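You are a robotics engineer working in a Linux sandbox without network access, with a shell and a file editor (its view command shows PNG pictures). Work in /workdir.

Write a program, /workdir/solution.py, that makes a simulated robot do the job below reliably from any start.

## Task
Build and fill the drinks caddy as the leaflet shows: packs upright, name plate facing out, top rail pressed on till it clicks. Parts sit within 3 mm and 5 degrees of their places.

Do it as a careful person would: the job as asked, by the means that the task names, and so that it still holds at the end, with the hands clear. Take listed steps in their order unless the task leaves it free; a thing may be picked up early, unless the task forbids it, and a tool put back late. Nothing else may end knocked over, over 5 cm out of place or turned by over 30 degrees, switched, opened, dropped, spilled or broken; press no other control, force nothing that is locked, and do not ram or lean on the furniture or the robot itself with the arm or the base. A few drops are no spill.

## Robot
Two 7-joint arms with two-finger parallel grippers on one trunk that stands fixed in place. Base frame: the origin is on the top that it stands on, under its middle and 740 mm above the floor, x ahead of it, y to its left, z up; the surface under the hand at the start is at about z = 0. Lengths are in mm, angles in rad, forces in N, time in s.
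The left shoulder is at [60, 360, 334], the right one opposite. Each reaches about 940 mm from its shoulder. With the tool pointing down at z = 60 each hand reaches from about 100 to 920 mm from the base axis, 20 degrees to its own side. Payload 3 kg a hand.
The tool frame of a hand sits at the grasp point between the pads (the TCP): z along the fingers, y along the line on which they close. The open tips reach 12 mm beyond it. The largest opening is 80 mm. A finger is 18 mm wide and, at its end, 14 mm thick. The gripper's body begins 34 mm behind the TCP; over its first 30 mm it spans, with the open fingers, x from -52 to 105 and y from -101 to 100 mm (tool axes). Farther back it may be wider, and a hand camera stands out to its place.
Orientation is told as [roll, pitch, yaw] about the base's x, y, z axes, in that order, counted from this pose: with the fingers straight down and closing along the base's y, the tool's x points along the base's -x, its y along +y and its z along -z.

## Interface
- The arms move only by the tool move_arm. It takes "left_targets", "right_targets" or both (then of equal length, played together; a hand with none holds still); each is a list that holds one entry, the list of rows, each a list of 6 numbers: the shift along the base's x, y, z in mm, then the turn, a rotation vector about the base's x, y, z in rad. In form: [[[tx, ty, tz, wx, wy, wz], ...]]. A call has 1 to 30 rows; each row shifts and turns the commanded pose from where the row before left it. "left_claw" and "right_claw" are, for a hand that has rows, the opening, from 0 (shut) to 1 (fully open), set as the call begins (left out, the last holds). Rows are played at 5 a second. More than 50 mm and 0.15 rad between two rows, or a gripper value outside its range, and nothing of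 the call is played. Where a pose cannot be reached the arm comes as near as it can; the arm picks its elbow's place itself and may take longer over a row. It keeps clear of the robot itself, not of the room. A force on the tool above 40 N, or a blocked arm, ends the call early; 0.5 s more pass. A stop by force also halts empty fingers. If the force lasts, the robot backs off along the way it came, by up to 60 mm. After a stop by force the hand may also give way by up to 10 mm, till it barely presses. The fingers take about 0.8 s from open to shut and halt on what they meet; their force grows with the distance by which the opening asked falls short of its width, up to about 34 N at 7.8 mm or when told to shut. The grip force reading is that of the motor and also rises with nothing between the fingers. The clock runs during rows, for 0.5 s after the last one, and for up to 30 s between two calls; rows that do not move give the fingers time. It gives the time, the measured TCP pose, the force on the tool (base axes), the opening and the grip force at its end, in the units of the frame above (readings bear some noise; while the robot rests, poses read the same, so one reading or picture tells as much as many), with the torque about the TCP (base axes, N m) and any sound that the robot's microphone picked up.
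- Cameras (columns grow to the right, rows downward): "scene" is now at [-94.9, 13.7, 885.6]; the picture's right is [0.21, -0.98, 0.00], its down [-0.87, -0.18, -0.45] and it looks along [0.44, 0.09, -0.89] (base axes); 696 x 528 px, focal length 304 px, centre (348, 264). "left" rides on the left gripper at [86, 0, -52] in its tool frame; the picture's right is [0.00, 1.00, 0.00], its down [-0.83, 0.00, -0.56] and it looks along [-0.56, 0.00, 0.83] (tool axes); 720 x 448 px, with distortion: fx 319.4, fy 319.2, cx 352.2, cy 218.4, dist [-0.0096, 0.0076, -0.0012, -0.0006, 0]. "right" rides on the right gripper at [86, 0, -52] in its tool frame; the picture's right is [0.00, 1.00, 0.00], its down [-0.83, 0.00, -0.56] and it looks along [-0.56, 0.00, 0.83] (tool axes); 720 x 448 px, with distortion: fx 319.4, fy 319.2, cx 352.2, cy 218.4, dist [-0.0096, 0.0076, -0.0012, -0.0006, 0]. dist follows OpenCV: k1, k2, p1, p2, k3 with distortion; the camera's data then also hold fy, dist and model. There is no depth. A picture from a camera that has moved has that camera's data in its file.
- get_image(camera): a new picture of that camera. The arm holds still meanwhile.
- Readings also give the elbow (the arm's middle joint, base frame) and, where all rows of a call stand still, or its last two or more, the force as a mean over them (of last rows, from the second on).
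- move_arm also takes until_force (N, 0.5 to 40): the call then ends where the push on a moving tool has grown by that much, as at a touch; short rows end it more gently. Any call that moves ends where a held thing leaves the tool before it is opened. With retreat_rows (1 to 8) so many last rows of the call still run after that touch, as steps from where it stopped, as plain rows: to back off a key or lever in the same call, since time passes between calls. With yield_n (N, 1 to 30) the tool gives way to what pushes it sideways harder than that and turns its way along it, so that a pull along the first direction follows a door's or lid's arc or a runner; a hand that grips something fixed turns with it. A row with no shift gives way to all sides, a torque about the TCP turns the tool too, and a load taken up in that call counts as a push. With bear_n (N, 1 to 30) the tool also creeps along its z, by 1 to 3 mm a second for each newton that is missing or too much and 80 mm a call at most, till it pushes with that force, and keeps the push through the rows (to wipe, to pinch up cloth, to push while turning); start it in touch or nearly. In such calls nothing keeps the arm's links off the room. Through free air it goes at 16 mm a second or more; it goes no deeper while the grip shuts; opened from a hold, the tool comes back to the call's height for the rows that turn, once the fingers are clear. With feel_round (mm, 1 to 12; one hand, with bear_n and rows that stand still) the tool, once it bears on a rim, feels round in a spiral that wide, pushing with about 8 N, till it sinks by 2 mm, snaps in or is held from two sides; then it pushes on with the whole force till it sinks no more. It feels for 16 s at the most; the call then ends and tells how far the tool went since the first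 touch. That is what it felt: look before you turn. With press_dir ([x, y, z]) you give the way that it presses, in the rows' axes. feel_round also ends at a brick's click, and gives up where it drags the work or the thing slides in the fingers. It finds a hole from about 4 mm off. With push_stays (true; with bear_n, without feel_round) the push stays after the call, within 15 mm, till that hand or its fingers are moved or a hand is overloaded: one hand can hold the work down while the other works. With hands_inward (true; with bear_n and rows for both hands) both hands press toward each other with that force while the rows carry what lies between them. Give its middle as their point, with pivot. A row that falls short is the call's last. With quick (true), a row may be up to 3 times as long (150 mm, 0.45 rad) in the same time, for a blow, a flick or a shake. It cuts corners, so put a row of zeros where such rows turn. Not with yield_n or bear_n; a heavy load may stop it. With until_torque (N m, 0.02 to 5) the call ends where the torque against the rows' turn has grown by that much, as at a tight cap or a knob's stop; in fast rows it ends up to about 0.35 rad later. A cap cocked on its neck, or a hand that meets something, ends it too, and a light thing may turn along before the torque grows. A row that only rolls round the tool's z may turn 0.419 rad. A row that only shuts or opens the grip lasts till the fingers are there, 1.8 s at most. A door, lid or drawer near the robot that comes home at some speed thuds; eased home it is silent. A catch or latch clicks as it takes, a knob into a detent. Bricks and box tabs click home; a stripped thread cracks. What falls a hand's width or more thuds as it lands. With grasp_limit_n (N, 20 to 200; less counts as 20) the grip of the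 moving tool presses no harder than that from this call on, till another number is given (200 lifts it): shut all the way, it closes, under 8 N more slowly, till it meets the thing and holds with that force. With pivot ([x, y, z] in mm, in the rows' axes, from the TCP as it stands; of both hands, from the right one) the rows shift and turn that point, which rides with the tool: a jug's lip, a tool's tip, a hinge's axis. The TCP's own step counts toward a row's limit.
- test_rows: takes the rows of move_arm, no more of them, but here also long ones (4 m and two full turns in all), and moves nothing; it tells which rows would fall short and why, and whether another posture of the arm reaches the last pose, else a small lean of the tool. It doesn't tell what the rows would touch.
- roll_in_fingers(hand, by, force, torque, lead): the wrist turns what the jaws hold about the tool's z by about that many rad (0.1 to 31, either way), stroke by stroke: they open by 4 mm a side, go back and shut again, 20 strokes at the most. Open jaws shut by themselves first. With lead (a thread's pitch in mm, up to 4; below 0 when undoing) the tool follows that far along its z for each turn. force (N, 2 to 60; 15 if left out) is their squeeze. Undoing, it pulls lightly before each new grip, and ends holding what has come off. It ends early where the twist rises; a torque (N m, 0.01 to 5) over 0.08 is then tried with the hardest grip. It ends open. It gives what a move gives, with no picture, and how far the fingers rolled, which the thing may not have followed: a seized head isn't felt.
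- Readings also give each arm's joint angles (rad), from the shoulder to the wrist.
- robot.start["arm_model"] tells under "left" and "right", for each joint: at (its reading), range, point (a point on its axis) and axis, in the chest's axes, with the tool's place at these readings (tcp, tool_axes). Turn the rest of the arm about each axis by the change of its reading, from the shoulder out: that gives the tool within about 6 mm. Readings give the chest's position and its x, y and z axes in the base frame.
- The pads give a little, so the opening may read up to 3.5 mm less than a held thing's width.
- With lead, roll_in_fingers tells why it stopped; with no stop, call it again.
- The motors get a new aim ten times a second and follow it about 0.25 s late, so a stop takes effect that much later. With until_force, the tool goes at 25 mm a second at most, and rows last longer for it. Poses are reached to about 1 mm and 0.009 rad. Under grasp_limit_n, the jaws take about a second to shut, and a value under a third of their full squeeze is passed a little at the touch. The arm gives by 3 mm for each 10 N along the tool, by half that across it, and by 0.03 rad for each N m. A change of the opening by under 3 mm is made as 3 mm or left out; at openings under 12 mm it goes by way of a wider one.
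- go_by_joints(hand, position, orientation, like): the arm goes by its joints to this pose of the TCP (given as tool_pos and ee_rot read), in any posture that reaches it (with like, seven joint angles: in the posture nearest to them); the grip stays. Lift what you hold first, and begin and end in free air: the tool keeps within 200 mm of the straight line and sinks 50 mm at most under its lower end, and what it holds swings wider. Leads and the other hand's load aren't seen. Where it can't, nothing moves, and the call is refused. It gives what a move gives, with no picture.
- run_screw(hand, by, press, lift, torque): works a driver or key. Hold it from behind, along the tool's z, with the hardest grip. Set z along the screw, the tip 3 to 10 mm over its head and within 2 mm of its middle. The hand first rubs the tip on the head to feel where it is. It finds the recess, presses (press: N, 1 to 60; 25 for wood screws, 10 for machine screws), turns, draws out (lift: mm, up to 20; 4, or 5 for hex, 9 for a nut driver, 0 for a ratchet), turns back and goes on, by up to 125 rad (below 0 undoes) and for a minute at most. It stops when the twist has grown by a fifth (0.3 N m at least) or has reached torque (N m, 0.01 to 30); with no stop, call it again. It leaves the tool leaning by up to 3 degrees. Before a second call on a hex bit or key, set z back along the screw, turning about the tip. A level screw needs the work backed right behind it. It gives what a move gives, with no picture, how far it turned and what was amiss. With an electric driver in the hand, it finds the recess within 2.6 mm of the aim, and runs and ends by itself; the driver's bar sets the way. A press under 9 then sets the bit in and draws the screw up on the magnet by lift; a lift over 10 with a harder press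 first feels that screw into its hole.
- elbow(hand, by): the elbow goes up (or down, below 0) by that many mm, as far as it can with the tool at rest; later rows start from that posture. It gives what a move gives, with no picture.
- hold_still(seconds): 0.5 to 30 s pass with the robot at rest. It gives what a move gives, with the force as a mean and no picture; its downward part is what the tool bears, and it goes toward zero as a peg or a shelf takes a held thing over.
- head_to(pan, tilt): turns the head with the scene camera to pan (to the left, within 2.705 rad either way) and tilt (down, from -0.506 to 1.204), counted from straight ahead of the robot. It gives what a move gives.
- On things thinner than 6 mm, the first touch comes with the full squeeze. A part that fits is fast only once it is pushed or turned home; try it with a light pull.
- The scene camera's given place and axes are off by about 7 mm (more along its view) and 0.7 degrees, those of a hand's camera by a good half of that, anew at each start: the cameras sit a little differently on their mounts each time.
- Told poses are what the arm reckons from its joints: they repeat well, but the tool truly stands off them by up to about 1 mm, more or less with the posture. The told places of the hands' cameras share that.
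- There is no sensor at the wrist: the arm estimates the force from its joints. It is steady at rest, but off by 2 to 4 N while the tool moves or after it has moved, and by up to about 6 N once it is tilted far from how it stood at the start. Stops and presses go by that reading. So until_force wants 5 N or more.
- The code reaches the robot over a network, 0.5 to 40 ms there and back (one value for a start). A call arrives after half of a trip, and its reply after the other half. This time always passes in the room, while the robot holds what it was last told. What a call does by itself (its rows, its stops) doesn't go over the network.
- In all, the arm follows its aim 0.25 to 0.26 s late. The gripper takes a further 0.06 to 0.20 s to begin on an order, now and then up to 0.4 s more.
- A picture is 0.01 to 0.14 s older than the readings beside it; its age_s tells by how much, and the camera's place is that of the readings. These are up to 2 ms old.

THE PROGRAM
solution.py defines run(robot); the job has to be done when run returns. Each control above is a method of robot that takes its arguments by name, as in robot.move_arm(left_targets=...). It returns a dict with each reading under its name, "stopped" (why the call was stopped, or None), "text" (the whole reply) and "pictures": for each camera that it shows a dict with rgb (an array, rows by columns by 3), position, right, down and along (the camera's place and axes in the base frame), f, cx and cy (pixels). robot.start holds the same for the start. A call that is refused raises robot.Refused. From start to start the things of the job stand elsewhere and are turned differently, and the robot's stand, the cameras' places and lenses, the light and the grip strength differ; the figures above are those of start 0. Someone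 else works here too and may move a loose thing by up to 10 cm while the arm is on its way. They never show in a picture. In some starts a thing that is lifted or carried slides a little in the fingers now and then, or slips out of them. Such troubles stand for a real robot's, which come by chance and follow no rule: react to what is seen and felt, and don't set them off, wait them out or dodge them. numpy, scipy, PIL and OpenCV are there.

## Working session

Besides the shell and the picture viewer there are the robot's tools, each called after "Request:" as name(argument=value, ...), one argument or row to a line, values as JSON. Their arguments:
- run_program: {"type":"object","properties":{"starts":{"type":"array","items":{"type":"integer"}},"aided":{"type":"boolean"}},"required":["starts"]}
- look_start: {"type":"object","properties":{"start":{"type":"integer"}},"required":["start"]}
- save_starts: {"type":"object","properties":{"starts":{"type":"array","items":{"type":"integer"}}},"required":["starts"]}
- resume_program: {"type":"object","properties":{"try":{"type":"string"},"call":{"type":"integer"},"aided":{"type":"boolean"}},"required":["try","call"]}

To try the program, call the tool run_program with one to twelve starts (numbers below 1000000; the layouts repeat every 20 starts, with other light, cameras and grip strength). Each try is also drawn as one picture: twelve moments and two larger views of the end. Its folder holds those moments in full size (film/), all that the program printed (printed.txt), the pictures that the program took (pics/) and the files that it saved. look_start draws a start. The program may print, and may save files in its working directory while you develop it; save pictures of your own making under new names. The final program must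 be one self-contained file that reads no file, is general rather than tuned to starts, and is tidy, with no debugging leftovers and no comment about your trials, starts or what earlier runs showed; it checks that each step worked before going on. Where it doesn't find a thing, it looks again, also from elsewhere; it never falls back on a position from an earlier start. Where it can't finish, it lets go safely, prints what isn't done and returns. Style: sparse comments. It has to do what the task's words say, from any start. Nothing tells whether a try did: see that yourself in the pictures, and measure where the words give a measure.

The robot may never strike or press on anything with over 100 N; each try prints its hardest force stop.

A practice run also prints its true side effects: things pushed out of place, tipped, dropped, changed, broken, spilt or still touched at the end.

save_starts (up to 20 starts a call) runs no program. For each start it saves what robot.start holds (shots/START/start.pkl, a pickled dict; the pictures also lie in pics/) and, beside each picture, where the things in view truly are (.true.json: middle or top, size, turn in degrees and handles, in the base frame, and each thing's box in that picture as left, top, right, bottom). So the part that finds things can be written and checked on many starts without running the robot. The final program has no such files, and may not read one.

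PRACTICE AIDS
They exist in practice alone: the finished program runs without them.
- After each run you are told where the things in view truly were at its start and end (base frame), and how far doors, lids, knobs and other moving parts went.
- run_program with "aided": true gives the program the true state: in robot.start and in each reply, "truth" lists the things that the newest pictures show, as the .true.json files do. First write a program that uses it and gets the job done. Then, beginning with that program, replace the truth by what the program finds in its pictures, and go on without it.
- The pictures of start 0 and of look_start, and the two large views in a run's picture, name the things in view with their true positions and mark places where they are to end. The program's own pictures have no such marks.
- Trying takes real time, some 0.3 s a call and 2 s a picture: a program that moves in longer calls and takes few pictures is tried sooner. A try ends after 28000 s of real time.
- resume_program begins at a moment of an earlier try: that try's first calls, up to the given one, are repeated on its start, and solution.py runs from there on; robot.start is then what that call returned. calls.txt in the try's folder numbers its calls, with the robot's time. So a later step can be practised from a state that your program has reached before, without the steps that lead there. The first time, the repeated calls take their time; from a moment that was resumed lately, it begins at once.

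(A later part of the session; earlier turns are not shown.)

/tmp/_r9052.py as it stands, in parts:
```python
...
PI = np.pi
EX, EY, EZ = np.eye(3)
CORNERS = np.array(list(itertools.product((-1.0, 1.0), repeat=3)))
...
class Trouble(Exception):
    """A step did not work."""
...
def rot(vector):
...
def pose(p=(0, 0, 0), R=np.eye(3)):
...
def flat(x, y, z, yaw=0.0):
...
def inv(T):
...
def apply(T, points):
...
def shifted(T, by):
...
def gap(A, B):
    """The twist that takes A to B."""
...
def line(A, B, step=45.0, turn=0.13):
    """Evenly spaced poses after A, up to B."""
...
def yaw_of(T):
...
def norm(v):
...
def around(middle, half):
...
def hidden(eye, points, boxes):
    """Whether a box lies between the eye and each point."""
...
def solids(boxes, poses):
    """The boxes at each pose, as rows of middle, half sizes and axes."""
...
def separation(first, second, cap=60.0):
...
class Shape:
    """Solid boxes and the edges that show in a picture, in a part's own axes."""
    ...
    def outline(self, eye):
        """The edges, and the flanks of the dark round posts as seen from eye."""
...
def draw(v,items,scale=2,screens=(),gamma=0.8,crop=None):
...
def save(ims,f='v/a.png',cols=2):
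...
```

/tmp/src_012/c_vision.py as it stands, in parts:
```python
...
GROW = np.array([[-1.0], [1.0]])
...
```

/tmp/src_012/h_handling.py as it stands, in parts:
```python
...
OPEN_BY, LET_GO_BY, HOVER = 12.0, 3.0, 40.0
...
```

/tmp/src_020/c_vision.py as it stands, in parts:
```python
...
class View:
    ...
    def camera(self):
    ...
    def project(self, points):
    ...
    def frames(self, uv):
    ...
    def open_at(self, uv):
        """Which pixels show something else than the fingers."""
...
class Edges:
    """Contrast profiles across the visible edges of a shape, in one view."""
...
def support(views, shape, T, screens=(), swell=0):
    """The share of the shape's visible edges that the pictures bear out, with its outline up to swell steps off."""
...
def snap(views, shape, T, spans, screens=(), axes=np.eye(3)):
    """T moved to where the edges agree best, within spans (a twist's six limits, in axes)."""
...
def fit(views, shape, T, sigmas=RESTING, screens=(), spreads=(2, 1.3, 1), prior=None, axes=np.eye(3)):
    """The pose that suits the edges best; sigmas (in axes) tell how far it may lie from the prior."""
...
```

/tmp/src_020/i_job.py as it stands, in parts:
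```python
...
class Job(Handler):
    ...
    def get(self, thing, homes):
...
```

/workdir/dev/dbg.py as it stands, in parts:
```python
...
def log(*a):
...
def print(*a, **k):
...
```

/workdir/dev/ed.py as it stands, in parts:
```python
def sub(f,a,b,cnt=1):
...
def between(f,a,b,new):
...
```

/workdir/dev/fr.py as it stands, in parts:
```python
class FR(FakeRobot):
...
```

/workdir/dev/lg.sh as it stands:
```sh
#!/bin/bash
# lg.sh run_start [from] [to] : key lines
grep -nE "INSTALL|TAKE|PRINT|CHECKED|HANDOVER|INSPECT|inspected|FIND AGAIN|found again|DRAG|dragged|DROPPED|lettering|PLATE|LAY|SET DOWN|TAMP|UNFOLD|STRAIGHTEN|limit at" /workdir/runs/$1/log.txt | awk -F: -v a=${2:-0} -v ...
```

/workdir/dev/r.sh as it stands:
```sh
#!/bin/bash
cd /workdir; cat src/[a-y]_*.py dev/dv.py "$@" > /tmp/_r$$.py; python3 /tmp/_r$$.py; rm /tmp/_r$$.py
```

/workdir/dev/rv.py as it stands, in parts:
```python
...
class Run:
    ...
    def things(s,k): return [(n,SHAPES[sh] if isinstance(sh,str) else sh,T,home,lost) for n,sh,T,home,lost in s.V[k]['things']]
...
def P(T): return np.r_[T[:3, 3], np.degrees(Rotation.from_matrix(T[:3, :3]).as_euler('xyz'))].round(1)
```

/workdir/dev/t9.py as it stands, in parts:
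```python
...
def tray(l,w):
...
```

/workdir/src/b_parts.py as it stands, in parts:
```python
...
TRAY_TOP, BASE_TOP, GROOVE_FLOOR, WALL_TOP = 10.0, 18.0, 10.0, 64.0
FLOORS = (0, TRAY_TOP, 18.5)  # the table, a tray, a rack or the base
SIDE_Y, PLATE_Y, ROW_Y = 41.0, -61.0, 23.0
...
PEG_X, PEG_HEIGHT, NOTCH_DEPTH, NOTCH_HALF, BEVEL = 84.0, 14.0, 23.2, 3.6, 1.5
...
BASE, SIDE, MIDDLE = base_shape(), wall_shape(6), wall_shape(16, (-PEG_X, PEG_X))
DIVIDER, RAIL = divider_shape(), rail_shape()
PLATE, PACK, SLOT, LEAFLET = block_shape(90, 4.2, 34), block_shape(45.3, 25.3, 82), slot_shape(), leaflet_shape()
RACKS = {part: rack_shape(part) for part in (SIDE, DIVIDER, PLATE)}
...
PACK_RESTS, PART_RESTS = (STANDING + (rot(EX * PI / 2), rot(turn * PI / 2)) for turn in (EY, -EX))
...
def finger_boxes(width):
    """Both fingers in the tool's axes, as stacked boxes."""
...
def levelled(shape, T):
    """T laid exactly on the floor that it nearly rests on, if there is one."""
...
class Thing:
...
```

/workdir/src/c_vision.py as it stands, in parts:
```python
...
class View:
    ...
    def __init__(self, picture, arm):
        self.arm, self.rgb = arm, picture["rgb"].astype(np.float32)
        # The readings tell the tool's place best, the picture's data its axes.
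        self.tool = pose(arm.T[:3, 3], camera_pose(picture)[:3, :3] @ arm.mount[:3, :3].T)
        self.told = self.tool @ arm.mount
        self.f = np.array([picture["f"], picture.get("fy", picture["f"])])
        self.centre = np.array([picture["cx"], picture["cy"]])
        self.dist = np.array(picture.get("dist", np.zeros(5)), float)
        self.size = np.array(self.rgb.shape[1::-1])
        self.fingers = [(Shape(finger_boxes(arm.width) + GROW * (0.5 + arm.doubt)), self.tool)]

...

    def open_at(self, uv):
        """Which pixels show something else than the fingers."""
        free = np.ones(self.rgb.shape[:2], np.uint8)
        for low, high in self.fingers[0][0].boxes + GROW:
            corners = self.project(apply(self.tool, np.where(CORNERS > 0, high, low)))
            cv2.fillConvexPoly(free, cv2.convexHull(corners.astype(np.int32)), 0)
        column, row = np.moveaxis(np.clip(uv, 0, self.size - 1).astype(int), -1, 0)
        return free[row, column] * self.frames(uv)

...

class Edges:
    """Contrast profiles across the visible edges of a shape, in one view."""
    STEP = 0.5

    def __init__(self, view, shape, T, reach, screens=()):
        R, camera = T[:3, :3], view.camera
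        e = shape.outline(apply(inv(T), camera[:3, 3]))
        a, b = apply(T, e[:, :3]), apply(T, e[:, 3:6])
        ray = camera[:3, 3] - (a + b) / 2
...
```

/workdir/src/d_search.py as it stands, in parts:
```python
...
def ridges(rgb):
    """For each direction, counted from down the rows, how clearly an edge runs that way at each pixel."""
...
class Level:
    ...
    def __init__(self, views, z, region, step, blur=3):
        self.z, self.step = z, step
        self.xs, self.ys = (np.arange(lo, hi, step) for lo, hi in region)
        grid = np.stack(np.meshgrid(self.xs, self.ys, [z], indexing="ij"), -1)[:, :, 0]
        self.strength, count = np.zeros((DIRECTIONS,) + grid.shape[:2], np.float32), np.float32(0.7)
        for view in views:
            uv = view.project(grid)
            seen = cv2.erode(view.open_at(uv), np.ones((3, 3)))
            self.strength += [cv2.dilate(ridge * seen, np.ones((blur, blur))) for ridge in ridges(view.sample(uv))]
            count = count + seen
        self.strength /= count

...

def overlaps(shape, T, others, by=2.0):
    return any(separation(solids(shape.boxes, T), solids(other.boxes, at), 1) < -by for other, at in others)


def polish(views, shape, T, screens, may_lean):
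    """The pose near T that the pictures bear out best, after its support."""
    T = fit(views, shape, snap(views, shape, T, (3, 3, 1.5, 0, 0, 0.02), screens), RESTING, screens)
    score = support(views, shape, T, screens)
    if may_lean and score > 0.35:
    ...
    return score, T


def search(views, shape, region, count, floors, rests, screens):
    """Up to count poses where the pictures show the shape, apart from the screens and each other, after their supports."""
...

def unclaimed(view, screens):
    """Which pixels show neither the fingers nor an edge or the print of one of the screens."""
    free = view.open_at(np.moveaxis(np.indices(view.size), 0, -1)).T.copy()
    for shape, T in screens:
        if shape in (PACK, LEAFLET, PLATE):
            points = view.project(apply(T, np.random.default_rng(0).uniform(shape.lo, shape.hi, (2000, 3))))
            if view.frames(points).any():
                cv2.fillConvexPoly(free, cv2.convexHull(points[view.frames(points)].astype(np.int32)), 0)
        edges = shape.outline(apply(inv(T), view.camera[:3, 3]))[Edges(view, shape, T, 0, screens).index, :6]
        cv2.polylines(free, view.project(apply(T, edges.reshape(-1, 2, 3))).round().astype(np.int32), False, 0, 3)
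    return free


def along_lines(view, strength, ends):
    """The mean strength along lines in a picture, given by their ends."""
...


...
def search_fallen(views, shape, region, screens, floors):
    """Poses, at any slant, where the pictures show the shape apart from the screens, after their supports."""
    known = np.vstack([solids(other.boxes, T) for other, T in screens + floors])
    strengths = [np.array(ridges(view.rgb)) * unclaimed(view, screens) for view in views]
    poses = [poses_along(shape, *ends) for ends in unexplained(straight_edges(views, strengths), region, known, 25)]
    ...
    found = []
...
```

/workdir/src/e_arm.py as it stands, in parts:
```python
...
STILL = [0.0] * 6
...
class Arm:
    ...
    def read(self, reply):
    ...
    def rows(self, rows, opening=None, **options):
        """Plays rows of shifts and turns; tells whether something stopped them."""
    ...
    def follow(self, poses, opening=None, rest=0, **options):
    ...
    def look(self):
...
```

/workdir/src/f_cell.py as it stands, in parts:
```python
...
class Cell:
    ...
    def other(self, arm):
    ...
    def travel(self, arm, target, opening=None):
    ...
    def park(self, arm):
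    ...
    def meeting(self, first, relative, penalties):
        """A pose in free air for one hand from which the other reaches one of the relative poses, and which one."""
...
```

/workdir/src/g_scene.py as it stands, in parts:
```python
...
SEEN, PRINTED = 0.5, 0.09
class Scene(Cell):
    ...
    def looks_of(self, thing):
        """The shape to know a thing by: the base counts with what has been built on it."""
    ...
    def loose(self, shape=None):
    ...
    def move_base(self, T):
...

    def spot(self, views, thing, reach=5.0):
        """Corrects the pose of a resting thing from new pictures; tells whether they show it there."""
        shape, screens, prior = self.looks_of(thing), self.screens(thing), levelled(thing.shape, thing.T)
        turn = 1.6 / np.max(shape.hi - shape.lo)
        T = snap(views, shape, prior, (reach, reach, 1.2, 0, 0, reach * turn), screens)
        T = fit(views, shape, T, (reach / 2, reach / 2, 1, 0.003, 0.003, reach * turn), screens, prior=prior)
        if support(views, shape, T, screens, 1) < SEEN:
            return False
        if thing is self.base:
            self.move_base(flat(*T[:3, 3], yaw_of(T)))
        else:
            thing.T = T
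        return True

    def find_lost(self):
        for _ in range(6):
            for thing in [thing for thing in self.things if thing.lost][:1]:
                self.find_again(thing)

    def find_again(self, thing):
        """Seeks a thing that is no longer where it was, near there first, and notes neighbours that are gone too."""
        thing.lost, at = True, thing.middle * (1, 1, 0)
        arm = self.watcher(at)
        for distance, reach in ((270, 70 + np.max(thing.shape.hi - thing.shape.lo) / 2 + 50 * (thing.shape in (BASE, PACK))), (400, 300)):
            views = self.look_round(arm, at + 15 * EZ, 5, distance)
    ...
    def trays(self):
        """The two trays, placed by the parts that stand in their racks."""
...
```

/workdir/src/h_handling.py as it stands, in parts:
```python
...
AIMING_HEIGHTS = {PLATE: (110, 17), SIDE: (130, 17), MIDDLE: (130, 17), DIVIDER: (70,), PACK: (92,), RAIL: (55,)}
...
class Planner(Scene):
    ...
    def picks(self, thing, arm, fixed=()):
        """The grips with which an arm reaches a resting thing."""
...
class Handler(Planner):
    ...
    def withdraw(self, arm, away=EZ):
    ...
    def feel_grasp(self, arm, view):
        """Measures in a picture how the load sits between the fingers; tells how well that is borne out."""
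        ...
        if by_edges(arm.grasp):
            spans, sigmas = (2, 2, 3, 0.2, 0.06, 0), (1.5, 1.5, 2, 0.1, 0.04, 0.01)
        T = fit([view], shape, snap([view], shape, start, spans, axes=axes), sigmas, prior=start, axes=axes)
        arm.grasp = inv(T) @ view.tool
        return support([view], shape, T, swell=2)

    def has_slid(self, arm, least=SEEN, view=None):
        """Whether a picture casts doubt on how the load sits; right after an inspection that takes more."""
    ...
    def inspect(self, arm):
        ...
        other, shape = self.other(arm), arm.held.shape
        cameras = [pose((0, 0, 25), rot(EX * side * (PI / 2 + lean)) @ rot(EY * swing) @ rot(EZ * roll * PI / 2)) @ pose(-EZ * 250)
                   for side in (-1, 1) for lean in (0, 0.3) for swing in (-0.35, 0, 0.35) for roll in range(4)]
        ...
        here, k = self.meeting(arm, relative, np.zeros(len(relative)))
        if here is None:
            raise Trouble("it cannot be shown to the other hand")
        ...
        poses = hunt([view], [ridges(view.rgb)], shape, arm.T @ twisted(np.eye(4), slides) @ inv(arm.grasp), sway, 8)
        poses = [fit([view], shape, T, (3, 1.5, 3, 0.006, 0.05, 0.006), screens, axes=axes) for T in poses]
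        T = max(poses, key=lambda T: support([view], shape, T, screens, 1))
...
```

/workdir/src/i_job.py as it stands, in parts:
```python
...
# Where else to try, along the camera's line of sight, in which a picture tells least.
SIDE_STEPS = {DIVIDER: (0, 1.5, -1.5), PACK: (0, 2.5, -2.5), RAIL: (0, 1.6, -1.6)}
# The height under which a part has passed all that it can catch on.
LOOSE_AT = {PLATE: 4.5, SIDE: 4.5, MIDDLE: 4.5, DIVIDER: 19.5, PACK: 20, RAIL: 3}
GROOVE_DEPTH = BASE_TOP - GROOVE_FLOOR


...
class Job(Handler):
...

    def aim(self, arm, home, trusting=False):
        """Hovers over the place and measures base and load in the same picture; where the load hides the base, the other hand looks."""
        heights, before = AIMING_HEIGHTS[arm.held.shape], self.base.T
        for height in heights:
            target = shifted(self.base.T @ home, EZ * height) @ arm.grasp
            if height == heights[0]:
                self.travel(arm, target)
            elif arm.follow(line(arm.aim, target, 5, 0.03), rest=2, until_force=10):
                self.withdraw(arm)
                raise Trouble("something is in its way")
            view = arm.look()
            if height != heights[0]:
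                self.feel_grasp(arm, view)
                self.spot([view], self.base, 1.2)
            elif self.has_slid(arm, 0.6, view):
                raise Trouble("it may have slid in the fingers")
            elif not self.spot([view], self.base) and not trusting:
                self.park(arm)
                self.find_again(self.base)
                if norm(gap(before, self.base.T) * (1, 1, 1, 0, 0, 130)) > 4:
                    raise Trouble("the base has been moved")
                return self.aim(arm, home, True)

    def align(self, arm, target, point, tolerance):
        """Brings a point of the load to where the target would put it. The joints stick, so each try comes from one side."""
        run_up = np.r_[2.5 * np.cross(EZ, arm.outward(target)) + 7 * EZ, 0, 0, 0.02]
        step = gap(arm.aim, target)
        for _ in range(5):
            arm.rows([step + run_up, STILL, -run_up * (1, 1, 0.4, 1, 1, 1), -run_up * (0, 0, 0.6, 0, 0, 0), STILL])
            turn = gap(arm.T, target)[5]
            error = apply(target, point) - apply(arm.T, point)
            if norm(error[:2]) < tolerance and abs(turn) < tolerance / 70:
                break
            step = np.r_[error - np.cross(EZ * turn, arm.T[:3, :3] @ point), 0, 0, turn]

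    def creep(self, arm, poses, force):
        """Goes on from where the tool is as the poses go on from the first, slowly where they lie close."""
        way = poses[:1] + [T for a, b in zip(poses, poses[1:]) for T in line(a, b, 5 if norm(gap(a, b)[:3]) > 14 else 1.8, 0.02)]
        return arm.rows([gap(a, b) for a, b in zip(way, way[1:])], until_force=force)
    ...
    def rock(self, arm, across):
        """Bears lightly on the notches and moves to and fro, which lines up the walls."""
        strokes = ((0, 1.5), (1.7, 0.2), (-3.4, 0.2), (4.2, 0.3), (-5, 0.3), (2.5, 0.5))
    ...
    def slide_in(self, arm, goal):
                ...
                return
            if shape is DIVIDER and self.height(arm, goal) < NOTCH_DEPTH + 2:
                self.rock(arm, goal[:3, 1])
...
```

```bash
cd /workdir && cat dev/drops.py | head -30; cat dev/tfall.py; cat dev/fr.py | head -40; dev/lg.sh 026_start129 | grep -v STRAIGHT | head -30; grep -h "found again" runs/026_start*/log.txt | wc -l
```

```text
import re
def drops():
    for d in sorted(glob.glob('runs/024_start*')):
        R=Run(d)
        for l in open(d+'/log.txt'):
            m=re.search(r'DROPPED (.*) (\d+) (\[\d+(, \d+)*\])',l)
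            if m: yield R,m.group(1),int(m.group(2)),eval(m.group(3))
import time,sys
A=list(drops()); sel=eval(os.environ.get('SEL','range(len(A))')); done={}
def scene(n):
    R,nm,i,ks=A[n]; j=Job(FR(int(R.d.split('start')[1])%20)); j.robot.w=5
    th0=R.things(min(k for k in R.V if len(R.V[k]['things'])>=19))
    j.things=[Thing(a,sh,T) for a,sh,T,_,_ in th0]; j.outlines=j.trays(); j.racks=[Thing('rack',RACKS[t.shape],t.T) for t in j.things if t.shape in RACKS]
    for t,(_,_,T,_,lost) in zip(j.things,R.things(ks[0])): t.T,t.lost=T,lost
    j.base=[t for t in j.things if t.shape is BASE][0]; j.leaflet=[t for t in j.things if t.shape is LEAFLET][0]
    for m in range(n):
        if A[m][0].d==R.d and os.path.exists('/tmp/fall_%d.pkl'%m): t=j.things[A[m][2]]; t.T=pickle.load(open('/tmp/fall_%d.pkl'%m,'rb')); t.lost=False
    return j,j.things[i]
for n,(R,nm,i,ks) in enumerate(A):
    if n not in sel or os.environ.get('NOFIND'): continue
    j,thing=scene(n); V=[R.view(k) for k in ks]; shape=thing.shape; at=thing.middle; reach=70+np.max(shape.hi-shape.lo)/2+50*(shape is PACK)
    t=time.time(); lost=[(o.name,round(support(V,o.shape,o.T,j.screens(o),1),2)) for o in j.loose() if not o.lost and norm((o.middle-at)[:2])<100]
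    for o in j.loose():
        if not o.lost and norm((o.middle-at)[:2])<100: o.lost=support(V,o.shape,o.T,j.screens(o),1)<0.35
    try: j.seek(V,thing,[around(at[0],reach),around(at[1],reach)])
    except Trouble as e: print(n,nm,'NONE',lost); continue
    T=thing.T; c=thing.middle; tr=min(R.V[ks[-1]]['truth'],key=lambda t:norm(c-t['centre']))
    print(n,nm,'%.0fs'%(time.time()-t),'sup %.2f'%support(V,shape,T,j.screens(thing)),P(T)[2:].tolist(),'d',(c-tr['centre']).round(1).tolist(),tr.get('tilt'),'low',[l for l in lost if l[1]<.65],flush=True)
    pickle.dump(T,open('/tmp/fall_%d.pkl'%n,'wb'))
class FR(FakeRobot):
    def move_arm(s,**k):
        for h in ('left','right'):
            if h+'_claw' in k: s.state[h+'_width']=k[h+'_claw']*80 or s.w-1
        return FakeRobot.move_arm(s,**k)
78:[49 99s r345] === INSTALL name plate
84:[52 137s r393] lettering 1 [0.413, 0.037]
85:[52 137s r393] PLATE read [  0.37  -0.58  -0.28   0.07  -0.01 179.92]
86:[52 137s r415] TAKE cocoa right [ 380.5 -160.6    9.8   -0.3    0.1   90. ] grasp [  0.    0.   72.  180.  -11.5 180. ] w 25.3 cost 0.2 goal [ 568. -350.    0.    0.    0.    0.]
105:[60 157s r444] SET DOWN cocoa
117:[66 168s r476] TAKE name plate right [ 318.8 -195.3   10.1    0.    -0.   -90. ] grasp [  0.    0.   31.  180.  -21.8  -0. ] w 4.2 cost 1.8 goal [ 319.4  274.2   10.    -0.    -0.  -178.2]
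141:[77 189s r515] PRINT Trying again: it slipped out of the fingers
142:[77 189s r515] FIND AGAIN name plate [ 319.7  273.9  119.9   -0.1   -0.1 -178.3]
155:[88 212s r569] PRINT Looking again: the name plate is missing
170:[100 239s r638] found again [401.9 259.2  17.8  90.    0.    1.4]  lost: []
171:[100 239s r640] === INSTALL name plate
175:[102 264s r672] lettering 1 [0.014, 0.012]
176:[102 264s r672] PLATE read [-1.16  1.01  0.16 -0.01  0.01 -0.18]
177:[102 264s r673] TAKE name plate left [400.8 260.2  17.9  90.    0.    1.2] grasp [  25.    11.7   17.   -90.     0.  -180. ] w 34.0 cost 15.8 goal None
195:[110 274s r693] TAKE name plate right [398.5 259.5  20.4  90.    0.    1.6] grasp [ 25.   11.7  17.  -90.    0.  168.5] w 34.0 cost 12.5 goal None
219:[121 297s r734] TAKE name plate left [404.7 259.5  20.7  90.   -0.1   1.4] grasp [  0.   11.7  17.  -90.    0.  158.2] w 34.0 cost 16.1 goal None
230:[126 314s r762] TAKE name plate left [408.8 259.4  20.8  90.   -0.    1.3] grasp [  0.   11.7  17.  -90.    0.  158.2] w 34.0 cost 15.1 goal None
248:[134 324s r780] TAKE name plate left [409.  259.3  20.4  90.   -0.    1.6] grasp [ 25.   11.7  17.  -90.    0.  168.5] w 34.0 cost 17.7 goal None
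266:[142 334s r802] TAKE name plate right [409.3 259.7  20.2  90.   -0.    1.3] grasp [ 25.   11.7  17.  -90.    0.  158.2] w 34.0 cost 21.8 goal None
290:[153 357s r844] TAKE name plate right [410.9 260.   20.5  90.   -0.    1.7] grasp [ 25.   11.7  17.  -90.    0.  168.5] w 34.0 cost 25.5 goal None
308:[161 367s r865] TAKE name plate left [410.5 259.8  20.4  90.   -0.    1.6] grasp [  0.   11.7  17.  -90.    0.  158.2] w 34.0 cost 26.2 goal None
328:[170 388s r905] TAKE name plate left [409.1 259.5  20.4  90.   -0.    1.3] grasp [ 25.   11.7  17.  -90.    0.  158.2] w 34.0 cost 31.0 goal None
346:[178 398s r923] TAKE name plate left [409.6 259.5  20.4  90.   -0.    1.6] grasp [  0.   11.7  17.  -90.    0.  158.2] w 34.0 cost 35.2 goal None
364:[186 408s r942] TAKE name plate right [408.  260.   21.1  90.    0.    1.5] grasp [ 25.   11.7  17.  -90.    0.  158.2] w 34.0 cost 35.6 goal None
384:[195 429s r984] TAKE name plate right [410.6 264.8  20.5  90.   -0.    3. ] grasp [ 25.   11.7  17.  -90.    0.  168.5] w 34.0 cost 39.5 goal None
402:[203 440s r1003] PRINT Trying again: it could not be taken
403:[203 440s r1006] === INSTALL name plate
409:[206 453s r1030] lettering 1 [0.012, 0.014]
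410:[206 453s r1031] PLATE read [-1.23  0.73  0.44 -0.02  0.01 -0.16]
411:[206 453s r1036] TAKE name plate left [409.1 265.9  20.8  90.    0.    2.9] grasp [  25.     9.3   17.   -90.     0.  -180. ] w 34.0 cost 40.5 goal None
23
```

```bash
cd /workdir && cat > /tmp/e.py <<'E'
from ed import *
# 3: lengthwise
between('g_scene.py','    def spot(','    def find_lost','''    def spot(self, views, thing, reach=5.0):
        """Corrects the pose of a resting thing from new pictures; tells whether they show it there."""
        shape, screens, prior = self.looks_of(thing), self.screens(thing), levelled(thing.shape, thing.T)
        turn, axes = reach * 1.6 / np.max(shape.hi - shape.lo), rot(EZ * yaw_of(prior))
        along = 0.6 if shape is DIVIDER else reach  # its dark ends are too faint to go by
        T = snap(views, shape, prior, (along, reach, 1.2, 0, 0, turn), screens, axes)
        T = fit(views, shape, T, (along / 2, reach / 2, 1, 0.003, 0.003, turn), screens, prior=prior, axes=axes)
        if support(views, shape, T, screens, 1) < SEEN:
            return False
        if thing is self.base:
            self.move_base(flat(*T[:3, 3], yaw_of(T)))
        else:
            thing.T = T
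        return True

    def leans(self, views, wall):
        """Whether the pictures show a long side tipped against a rim of its groove."""
        screens = self.screens(wall)
        poses = [fit(views, SIDE, wall.T @ pose(R=rot(EX * lean)), (1, 1, 0.7, 0.02, 0.003, 0.005), screens, axes=wall.T[:3, :3])
                 for lean in (0, -0.17, 0.17)]
        upright, *tipped = (support(views, SIDE, T, screens, 1) for T in poses)
        return max(tipped) > max(upright + 0.15, SEEN)

''')
sub('h_handling.py','''(1.5, 1.5, 2, 0.1, 0.04, 0.01)
''','''(1.5, 1.5, 2, 0.1, 0.04, 0.01)
        elif shape is DIVIDER:
            spans, sigmas = (0, *spans[1:]), (0.2, *sigmas[1:])
''')
between('h_handling.py','        cameras = [pose((0, 0, 25)','        if here is None','''        angles = np.array(list(itertools.product((-1, 1), (0, 0.3), (-0.35, 0, 0.35), np.arange(4) * PI / 2)))
        relative = np.array([pose((0, 0, 25), rot(EX * side * (PI / 2 + lean)) @ rot(EY * swing) @ rot(EZ * roll)) @ pose(-EZ * 250)
                             for side, lean, swing, roll in angles]) @ inv(other.mount)
        here, k = self.meeting(arm, relative, 3 * angles[:, 1] + 6 * np.abs(angles[:, 2]))
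''')
sub('h_handling.py','(3, 1.5, 3, 0.006, 0.05, 0.006)','(3, 0.8, 3, 0.006, 0.05, 0.006)')
sub('i_job.py','DIVIDER: (0, 1.5, -1.5)','DIVIDER: (0, 2, -2)')
sub('i_job.py','if shape is DIVIDER and self.height(arm, goal) < NOTCH_DEPTH + 2:','if shape is DIVIDER and self.height(arm, goal) < NOTCH_DEPTH - BEVEL:')
sub('i_job.py','"""Bears lightly on the notches and moves to and fro, which lines up the walls."""','"""Bears lightly on the bevels of the notches and moves to and fro, which lines up the walls."""')
# 4: tipped walls
between('i_job.py','    def aim(','    def align(','''    def aim(self, arm, home, trusting=False):
        """Hovers over the place and measures base and load in the same picture."""
        shape, before = arm.held.shape, self.base.T
        first, *lower = (shifted(before @ home, EZ * height) for height in AIMING_HEIGHTS[shape])
        self.travel(arm, first @ arm.grasp)
        view = arm.look()
        if self.has_slid(arm, 0.6, view):
            raise Trouble("it may have slid in the fingers")
        seen = self.spot([view], self.base)
        tipped = [wall for wall in self.things if shape is DIVIDER and wall.shape is SIDE and self.leans([view], wall)]
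        if tipped or not (seen or trusting):
            self.park(arm)
            for wall in tipped:
                self.right(self.other(arm), wall)
            if not seen:
                self.find_again(self.base)
            if trusting or norm(gap(before, self.base.T) * (1, 1, 1, 0, 0, 130)) > 4:
                raise Trouble("the caddy is not as it was")
            return self.aim(arm, home, True)
        for height in AIMING_HEIGHTS[shape][1:]:
            if arm.follow(line(arm.aim, shifted(self.base.T @ home, EZ * height) @ arm.grasp, 5, 0.03), rest=2, until_force=10):
                self.withdraw(arm)
                raise Trouble("something is in its way")
            view = arm.look()
            self.feel_grasp(arm, view)
            self.spot([view], self.base, 1.2)

    def right(self, arm, wall):
        """Stands a tipped long side upright again by pinching its top."""
        for grip in self.picks(wall, arm)[:1]:
            top = shifted(wall.T @ grip.grasp, EZ * (SIDE.hi[2] + 3 - grip.grasp[2, 3]))
            self.travel(arm, shifted(top, EZ * HOVER), 31)
            if not arm.follow(line(arm.aim, top, 5), until_force=10):
                for opening in (20, 12, 0, 14):
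                    arm.rows([STILL], opening)
            self.withdraw(arm)

''')
sub('i_job.py','''        first, *lower = (shifted(before @ home, EZ * height) for height in AIMING_HEIGHTS[shape])
        self.travel(arm, first @ arm.grasp)
''','''        self.travel(arm, shifted(before @ home, EZ * AIMING_HEIGHTS[shape][0]) @ arm.grasp)
''')
# 5
sub('c_vision.py','''        self.fingers = [(Shape(finger_boxes(arm.width)''','''        self.free = np.ones(self.rgb.shape[:2], np.uint8)
        self.fingers = [(Shape(finger_boxes(arm.width)''')
between('c_vision.py','    def open_at','class Edges','''    def shows(self, uv):
        column, row = np.moveaxis(np.clip(uv, 0, self.size - 1).astype(int), -1, 0)
        return self.frames(uv) & (self.free[row, column] > 0)

    def without_fingers(self):
        """The view with only those pixels counting that show something else than the fingers."""
        rest = copy.copy(self)
        rest.free = self.free.copy()
        for low, high in self.fingers[0][0].boxes + GROW:
            corners = self.project(apply(self.tool, np.where(CORNERS > 0, high, low)))
            cv2.fillConvexPoly(rest.free, cv2.convexHull(corners.astype(np.int32)), 0)
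        return rest

    def sees(self, points, screens=()):
        """Which points lie in the picture and behind neither the fingers nor a (shape, pose) of screens."""
        ok = self.shows(self.project(points))
        for shape, T in [*self.fingers, *screens]:
            back = inv(T)
            ok[ok] = ~hidden(apply(back, self.camera[:3, 3]), apply(back, points[ok]), shape.boxes - GROW * 0.6)
        return ok


''')
sub('d_search.py','seen = cv2.erode(view.open_at(uv), np.ones((3, 3)))','seen = cv2.erode(view.without_fingers().shows(uv).astype(np.uint8), np.ones((3, 3)))')
between('d_search.py','def unclaimed','def along_lines','''def unclaimed(view, screens):
    """The view with only those pixels counting that show neither the fingers nor an edge or the print of a screen."""
    rest = view.without_fingers()
    for shape, T in screens:
        if shape in (PACK, LEAFLET, PLATE):
            points = view.project(apply(T, np.random.default_rng(0).uniform(shape.lo, shape.hi, (2000, 3))))
            if view.frames(points).any():
                cv2.fillConvexPoly(rest.free, cv2.convexHull(points[view.frames(points)].astype(np.int32)), 0)
        edges = shape.outline(apply(inv(T), view.camera[:3, 3]))[Edges(view, shape, T, 0, screens).index, :6]
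        cv2.polylines(rest.free, view.project(apply(T, edges.reshape(-1, 2, 3))).round().astype(np.int32), False, 0, 3)
    return rest


''')
sub('d_search.py','np.array(ridges(view.rgb)) * unclaimed(view, screens) for','np.array(ridges(view.rgb)) * unclaimed(view, screens).free for')
between('d_search.py','def overlaps','def polish','''def overlaps(shape, T, others, by=2.0):
    """Whether the shape at T cuts into one of the others. Standing, it may reach into a groove of the base."""
    leeway = GROOVE_DEPTH * (abs(T[2, 2]) > 0.9)
    return any(separation(solids(shape.boxes, T), solids(other.boxes, at), 1) < -by - leeway * (other is BASE) for other, at in others)


''')
sub('i_job.py','GROOVE_DEPTH = BASE_TOP - GROOVE_FLOOR\n','')
sub('b_parts.py','FLOORS = (0,','GROOVE_DEPTH = BASE_TOP - GROOVE_FLOOR\nFLOORS = (0,')
E
PYTHONPATH=dev python3 /tmp/e.py; grep -n "open_at" src/*.py dev/*.py
cat > dev/tseek.py <<'E'
import re,time
dirs=sorted(glob.glob('runs/%s_start*'%os.environ.get('RUN','026')))
N=0
for d in dirs:
    R=Run(d); L=open(d+'/log.txt').read().split('\n')
    for i,l in enumerate(L):
        m=re.search(r'^\[(\d+) .*FIND AGAIN (.*) \[([^\]]*)\]',l)
        if not m or m[2]=='base': continue
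        N+=1
        if N%int(os.environ.get('OF',1))!=int(os.environ.get('K',0)): continue
        ks=[k for k in R.V if R.V[k]['call']>int(m[1])][:5]
        end=next((x for x in L[i:] if 'found again' in x),'')
        at=np.array([float(x) for x in m[3].split()])[:3]
        j=Job(FR(int(d.split('start')[1])%20)); j.robot.w=5
        th0=R.things(min(k for k in R.V if len(R.V[k]['things'])>=19))
        j.things=[Thing(a,sh,T) for a,sh,T,_,_ in th0]; j.outlines=j.trays(); j.racks=[Thing('rack',RACKS[t.shape],t.T) for t in j.things if t.shape in RACKS]
        for t,(_,_,T,home,lost) in zip(j.things,R.things(ks[0])): t.T,t.lost,t.home=T,lost,home
        j.base=[t for t in j.things if t.shape is BASE][0]; j.leaflet=[t for t in j.things if t.shape is LEAFLET][0]
        thing=min((t for t in j.things if t.name==m[2]),key=lambda t:norm(t.T[:3,3]-at)); shape=thing.shape
        V=[R.view(k) for k in ks]; at=thing.middle; reach=70+np.max(shape.hi-shape.lo)/2+50*(shape is PACK); region=[around(at[0],reach),around(at[1],reach)]
        for o in j.loose():
            if not o.lost and norm((o.middle-at)[:2])<100: o.lost=support(V,o.shape,o.T,j.screens(o),1)<0.35
        screens=j.screens()
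        found = search(V, shape, region, 3, FLOORS, PACK_RESTS if shape is PACK else PART_RESTS, screens)
        found+=search_fallen(V, shape, region, screens, [(tray.shape, tray.T) for tray in j.outlines])[:4]
        rest=[unclaimed(v,screens) for v in V]
        print(d[5:],thing.name,ks,'was:',end.split('found again')[-1][:50])
        for s,T in sorted(found,key=lambda x:-x[0])[:7]:
            if s>.4: print('     %.2f %.2f'%(s,support(rest,shape,T,screens)),P(T).tolist(),flush=True)
E
for k in 0 1; do K=$k OF=2 OMP_NUM_THREADS=1 dev/r.sh dev/fake.py dev/fr.py dev/rv.py dev/tseek.py > /tmp/o$k.txt 2>&1 & done; wait; cat /tmp/o0.txt /tmp/o1.txt | grep -v -i "warn\|return np" | awk '/^0/{n=0} {n++} n<=5'
```

```text
026_start120 cocoa [85, 86, 87, 88, 89] was:  [405.2  68.3  23.5  92.5 -89.9  74. ]  lost: []
     0.89 0.88 [484.9, 49.2, 23.5, 87.5, 89.9, -106.0]
026_start120 lemon [104, 105, 106, 107, 108] was:  [ 380.5 -201.5   23.2   90.     0.1  135.1]  lost
     0.88 0.88 [380.5, -201.5, 23.2, 90.0, 0.1, 135.1]
     0.88 0.88 [380.5, -201.4, 23.0, -89.9, -0.4, -45.0]
     0.88 0.88 [380.6, -201.4, 23.2, -89.9, -0.4, -45.0]
     0.88 0.88 [438.4, -143.4, 23.1, 90.1, -0.4, -44.9]
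026_start120 lemon [116, 117, 118, 119, 120] was:  [ 421.1 -212.    23.5   89.8    0.    91.2]  lost
     0.88 0.88 [503.2, -210.4, 24.3, 90.9, -0.3, -88.8]
     0.88 0.88 [503.2, -210.4, 24.3, -90.9, 0.3, 91.2]
     0.88 0.88 [503.2, -210.4, 24.3, 90.9, -0.3, -88.8]
     0.88 0.88 [503.2, -210.4, 24.3, 90.9, -0.3, -88.8]
026_start124 coffee [24, 25, 26, 27, 28] was:  [ 582.1 -400.5   22.   -84.5  -90.  -147.5]  lost
     0.92 0.92 [632.6, -465.1, 22.0, -95.5, 90.0, 32.5]
     0.92 0.92 [582.1, -400.5, 22.0, -107.1, -89.8, -124.8]
     0.92 0.92 [632.7, -465.0, 22.0, 90.1, -89.8, -142.0]
     0.92 0.92 [632.7, -465.0, 22.0, -84.8, 89.8, 43.2]
026_start125 divider [59, 60, 61, 62, 63] was:  [ 316.3 -162.7   10.5   -0.     0.    86.8]  lost
     0.82 0.88 [316.3, -162.7, 10.5, -0.0, 0.0, 86.8]
     0.63 0.65 [329.7, -163.6, 12.4, 17.0, -0.1, -93.2]
     0.63 0.65 [329.8, -163.3, 12.3, 17.1, 0.1, -93.3]
     0.58 0.60 [329.6, -162.1, 13.6, 17.1, 2.2, -93.0]
026_start127 long side [35, 36, 37, 38, 39] was:  [283.4 186.8  10.1  -0.   -0.1  93.1]  lost: []
     0.77 0.78 [283.4, 186.8, 10.1, -0.0, -0.1, 93.1]
     0.76 0.74 [234.0, 185.2, 12.7, -110.4, 2.4, -87.5]
     0.70 0.68 [287.2, 176.6, 0.1, 71.5, -0.3, -86.7]
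     0.70 0.63 [235.8, 182.3, 17.8, -108.1, 0.4, -86.9]
026_start127 lemon [93, 94, 95, 96, 97] was:  [ 410.3 -230.9   23.    89.9    0.1  135.6]  lost
     0.90 0.90 [410.4, -230.9, 22.8, -89.8, -0.9, -44.4]
     0.90 0.90 [467.8, -172.4, 23.1, -90.3, 0.9, 135.6]
     0.90 0.90 [467.8, -172.4, 23.1, 90.3, -0.9, -44.4]
     0.90 0.90 [410.4, -230.9, 22.8, 89.8, 0.9, 135.6]
026_start129 name plate [27, 28, 29, 30, 31] was:  [401.9 259.2  17.8  90.    0.    1.4]  lost: []
     0.86 0.84 [322.2, 273.6, 13.3, 0.4, -4.6, 1.6]
     0.60 0.61 [244.2, 372.7, 4.2, -83.2, -0.1, -174.7]
026_start129 name plate [114, 115, 116, 117, 118] was:  [409.  149.5  13.8 -87.2  -0.1   3.1]  lost: []
     0.91 0.91 [409.0, 149.5, 13.8, -87.2, -0.1, 3.1]
     0.87 0.88 [318.9, 276.4, 9.8, -0.0, 0.0, 3.3]
     0.76 0.81 [418.8, 150.2, 14.5, -87.7, -0.6, 3.4]
     0.68 0.73 [416.7, 184.0, 15.8, 91.1, -0.5, 3.3]
026_start120 malt [65, 66, 67, 68, 69] was:  [ 507.6  -87.6   23.1 -118.6   89.7  -81.4]  lost
     0.93 0.93 [572.9, -38.1, 22.9, -61.1, -89.4, 98.3]
     0.93 0.92 [507.6, -87.7, 23.3, 117.8, -89.4, 99.4]
     0.93 0.92 [507.6, -87.7, 23.3, -117.9, 89.4, -80.7]
     0.93 0.92 [507.6, -87.7, 23.3, 117.3, -89.4, 99.9]
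026_start120 cocoa [93, 94, 95, 96, 97] was:  [ 566.2  -67.6   23.7 -132.2   89.5  -42.8]  lost
     0.75 0.75 [566.2, -67.6, 23.7, -126.4, 89.5, -36.9]
     0.75 0.75 [566.2, -67.6, 23.7, 135.9, -89.6, 133.6]
     0.75 0.75 [566.2, -67.6, 23.6, -128.7, 89.5, -39.2]
     0.75 0.75 [566.1, -67.6, 23.7, 140.9, -89.6, 128.5]
026_start120 lemon [110, 111, 112, 113, 114] was:  [ 421.3 -210.7   23.4   89.9    0.1   89.9]  lost
     0.83 0.83 [421.3, -210.8, 23.3, -89.6, -0.8, -90.1]
     0.83 0.83 [421.3, -210.8, 23.3, -89.6, -0.8, -90.1]
     0.83 0.83 [421.3, -210.8, 23.3, 89.5, 0.7, 89.9]
     0.83 0.83 [503.3, -210.9, 23.9, 90.4, -0.7, -90.1]
026_start120 lemon [122, 123, 124, 125, 126] was:  [ 495.4 -147.    13.7   90.    -0.    17.7]  lost
     0.90 0.90 [495.4, -147.0, 13.5, 89.8, -0.2, 17.7]
     0.90 0.90 [495.4, -147.0, 13.5, 89.8, -0.2, 17.7]
     0.90 0.90 [495.4, -147.0, 13.5, 89.9, -0.2, 17.7]
     0.90 0.90 [495.4, -147.0, 13.5, -89.8, 0.2, -162.3]
026_start124 divider [55, 56, 57, 58, 59] was:  [ 271.5 -193.6   10.4    4.4   -0.2   89.9]  lost
     0.79 0.81 [271.2, -193.6, 10.3, 4.8, -0.2, 89.9]
     0.78 0.82 [272.0, -193.6, 10.5, 3.8, -0.2, 89.9]
     0.75 0.78 [272.7, -193.6, 9.9, 2.6, -0.2, 89.9]
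     0.65 0.67 [271.9, -193.1, 11.1, 4.7, -1.5, 88.9]
026_start126 divider [71, 72, 73, 74, 75] was:  [271.7  14.3  17.7  -0.    0.  155.6]  lost: []
     0.67 0.67 [219.3, 37.3, 16.9, 0.8, -0.1, 155.6]
     0.66 0.69 [272.2, 16.4, 17.2, 2.7, 0.1, -24.4]
     0.66 0.67 [271.7, 14.3, 17.7, -0.0, 0.0, 155.6]
     0.65 0.65 [219.9, 37.7, 63.0, -179.4, 0.1, 155.6]
026_start127 malt [78, 79, 80, 81, 82] was:  [451.  -18.1  10.1   0.   -0.1  66.1]  lost: []
     0.93 0.93 [451.1, -18.0, 10.1, 0.0, 0.1, -113.9]
     0.93 0.93 [451.1, -18.0, 10.1, -0.0, 0.1, -113.9]
     0.93 0.93 [451.1, -18.0, 10.1, 0.0, 0.2, -113.9]
     0.93 0.93 [451.1, -18.0, 10.1, -0.0, -0.2, 66.1]
026_start127 top rail [107, 108, 109, 110, 111] was:  [438.4 501.   10.3   0.4  -0.1  87.1]  lost: []
     0.81 0.82 [438.4, 501.0, 10.3, 0.4, -0.1, 87.1]
     0.81 0.81 [438.1, 501.1, 10.2, -0.6, 0.2, -92.8]
     0.81 0.81 [438.1, 501.1, 10.2, -0.6, 0.2, -92.8]
     0.81 0.81 [438.1, 501.0, 10.2, 0.5, -0.2, 87.2]
026_start129 name plate [103, 104, 105, 106, 107] was:  [412.6 256.7  17.5 -90.    0.    3.1]  lost: []
     0.91 0.91 [319.0, 276.4, 9.8, 0.0, 0.0, 3.3]
     0.51 0.51 [402.4, 263.0, 17.9, 90.1, 0.1, 2.9]
```

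```bash
cd /workdir && cat > /tmp/t.py <<'E'
R=Run('runs/026_start129')
T=pose((409.0,149.5,13.8),Rotation.from_euler('xyz',(-87.2,-0.1,3.1),degrees=True).as_matrix())
b=[t for t in R.things(114) if t[0]=='base'][0]
save([draw(R.view(k),[(PLATE,T),(BASE,b[2])],scale=1.2) for k in (114,115,116,117)])
E
dev/r.sh dev/rv.py /tmp/t.py
```

```text
(no output)
```

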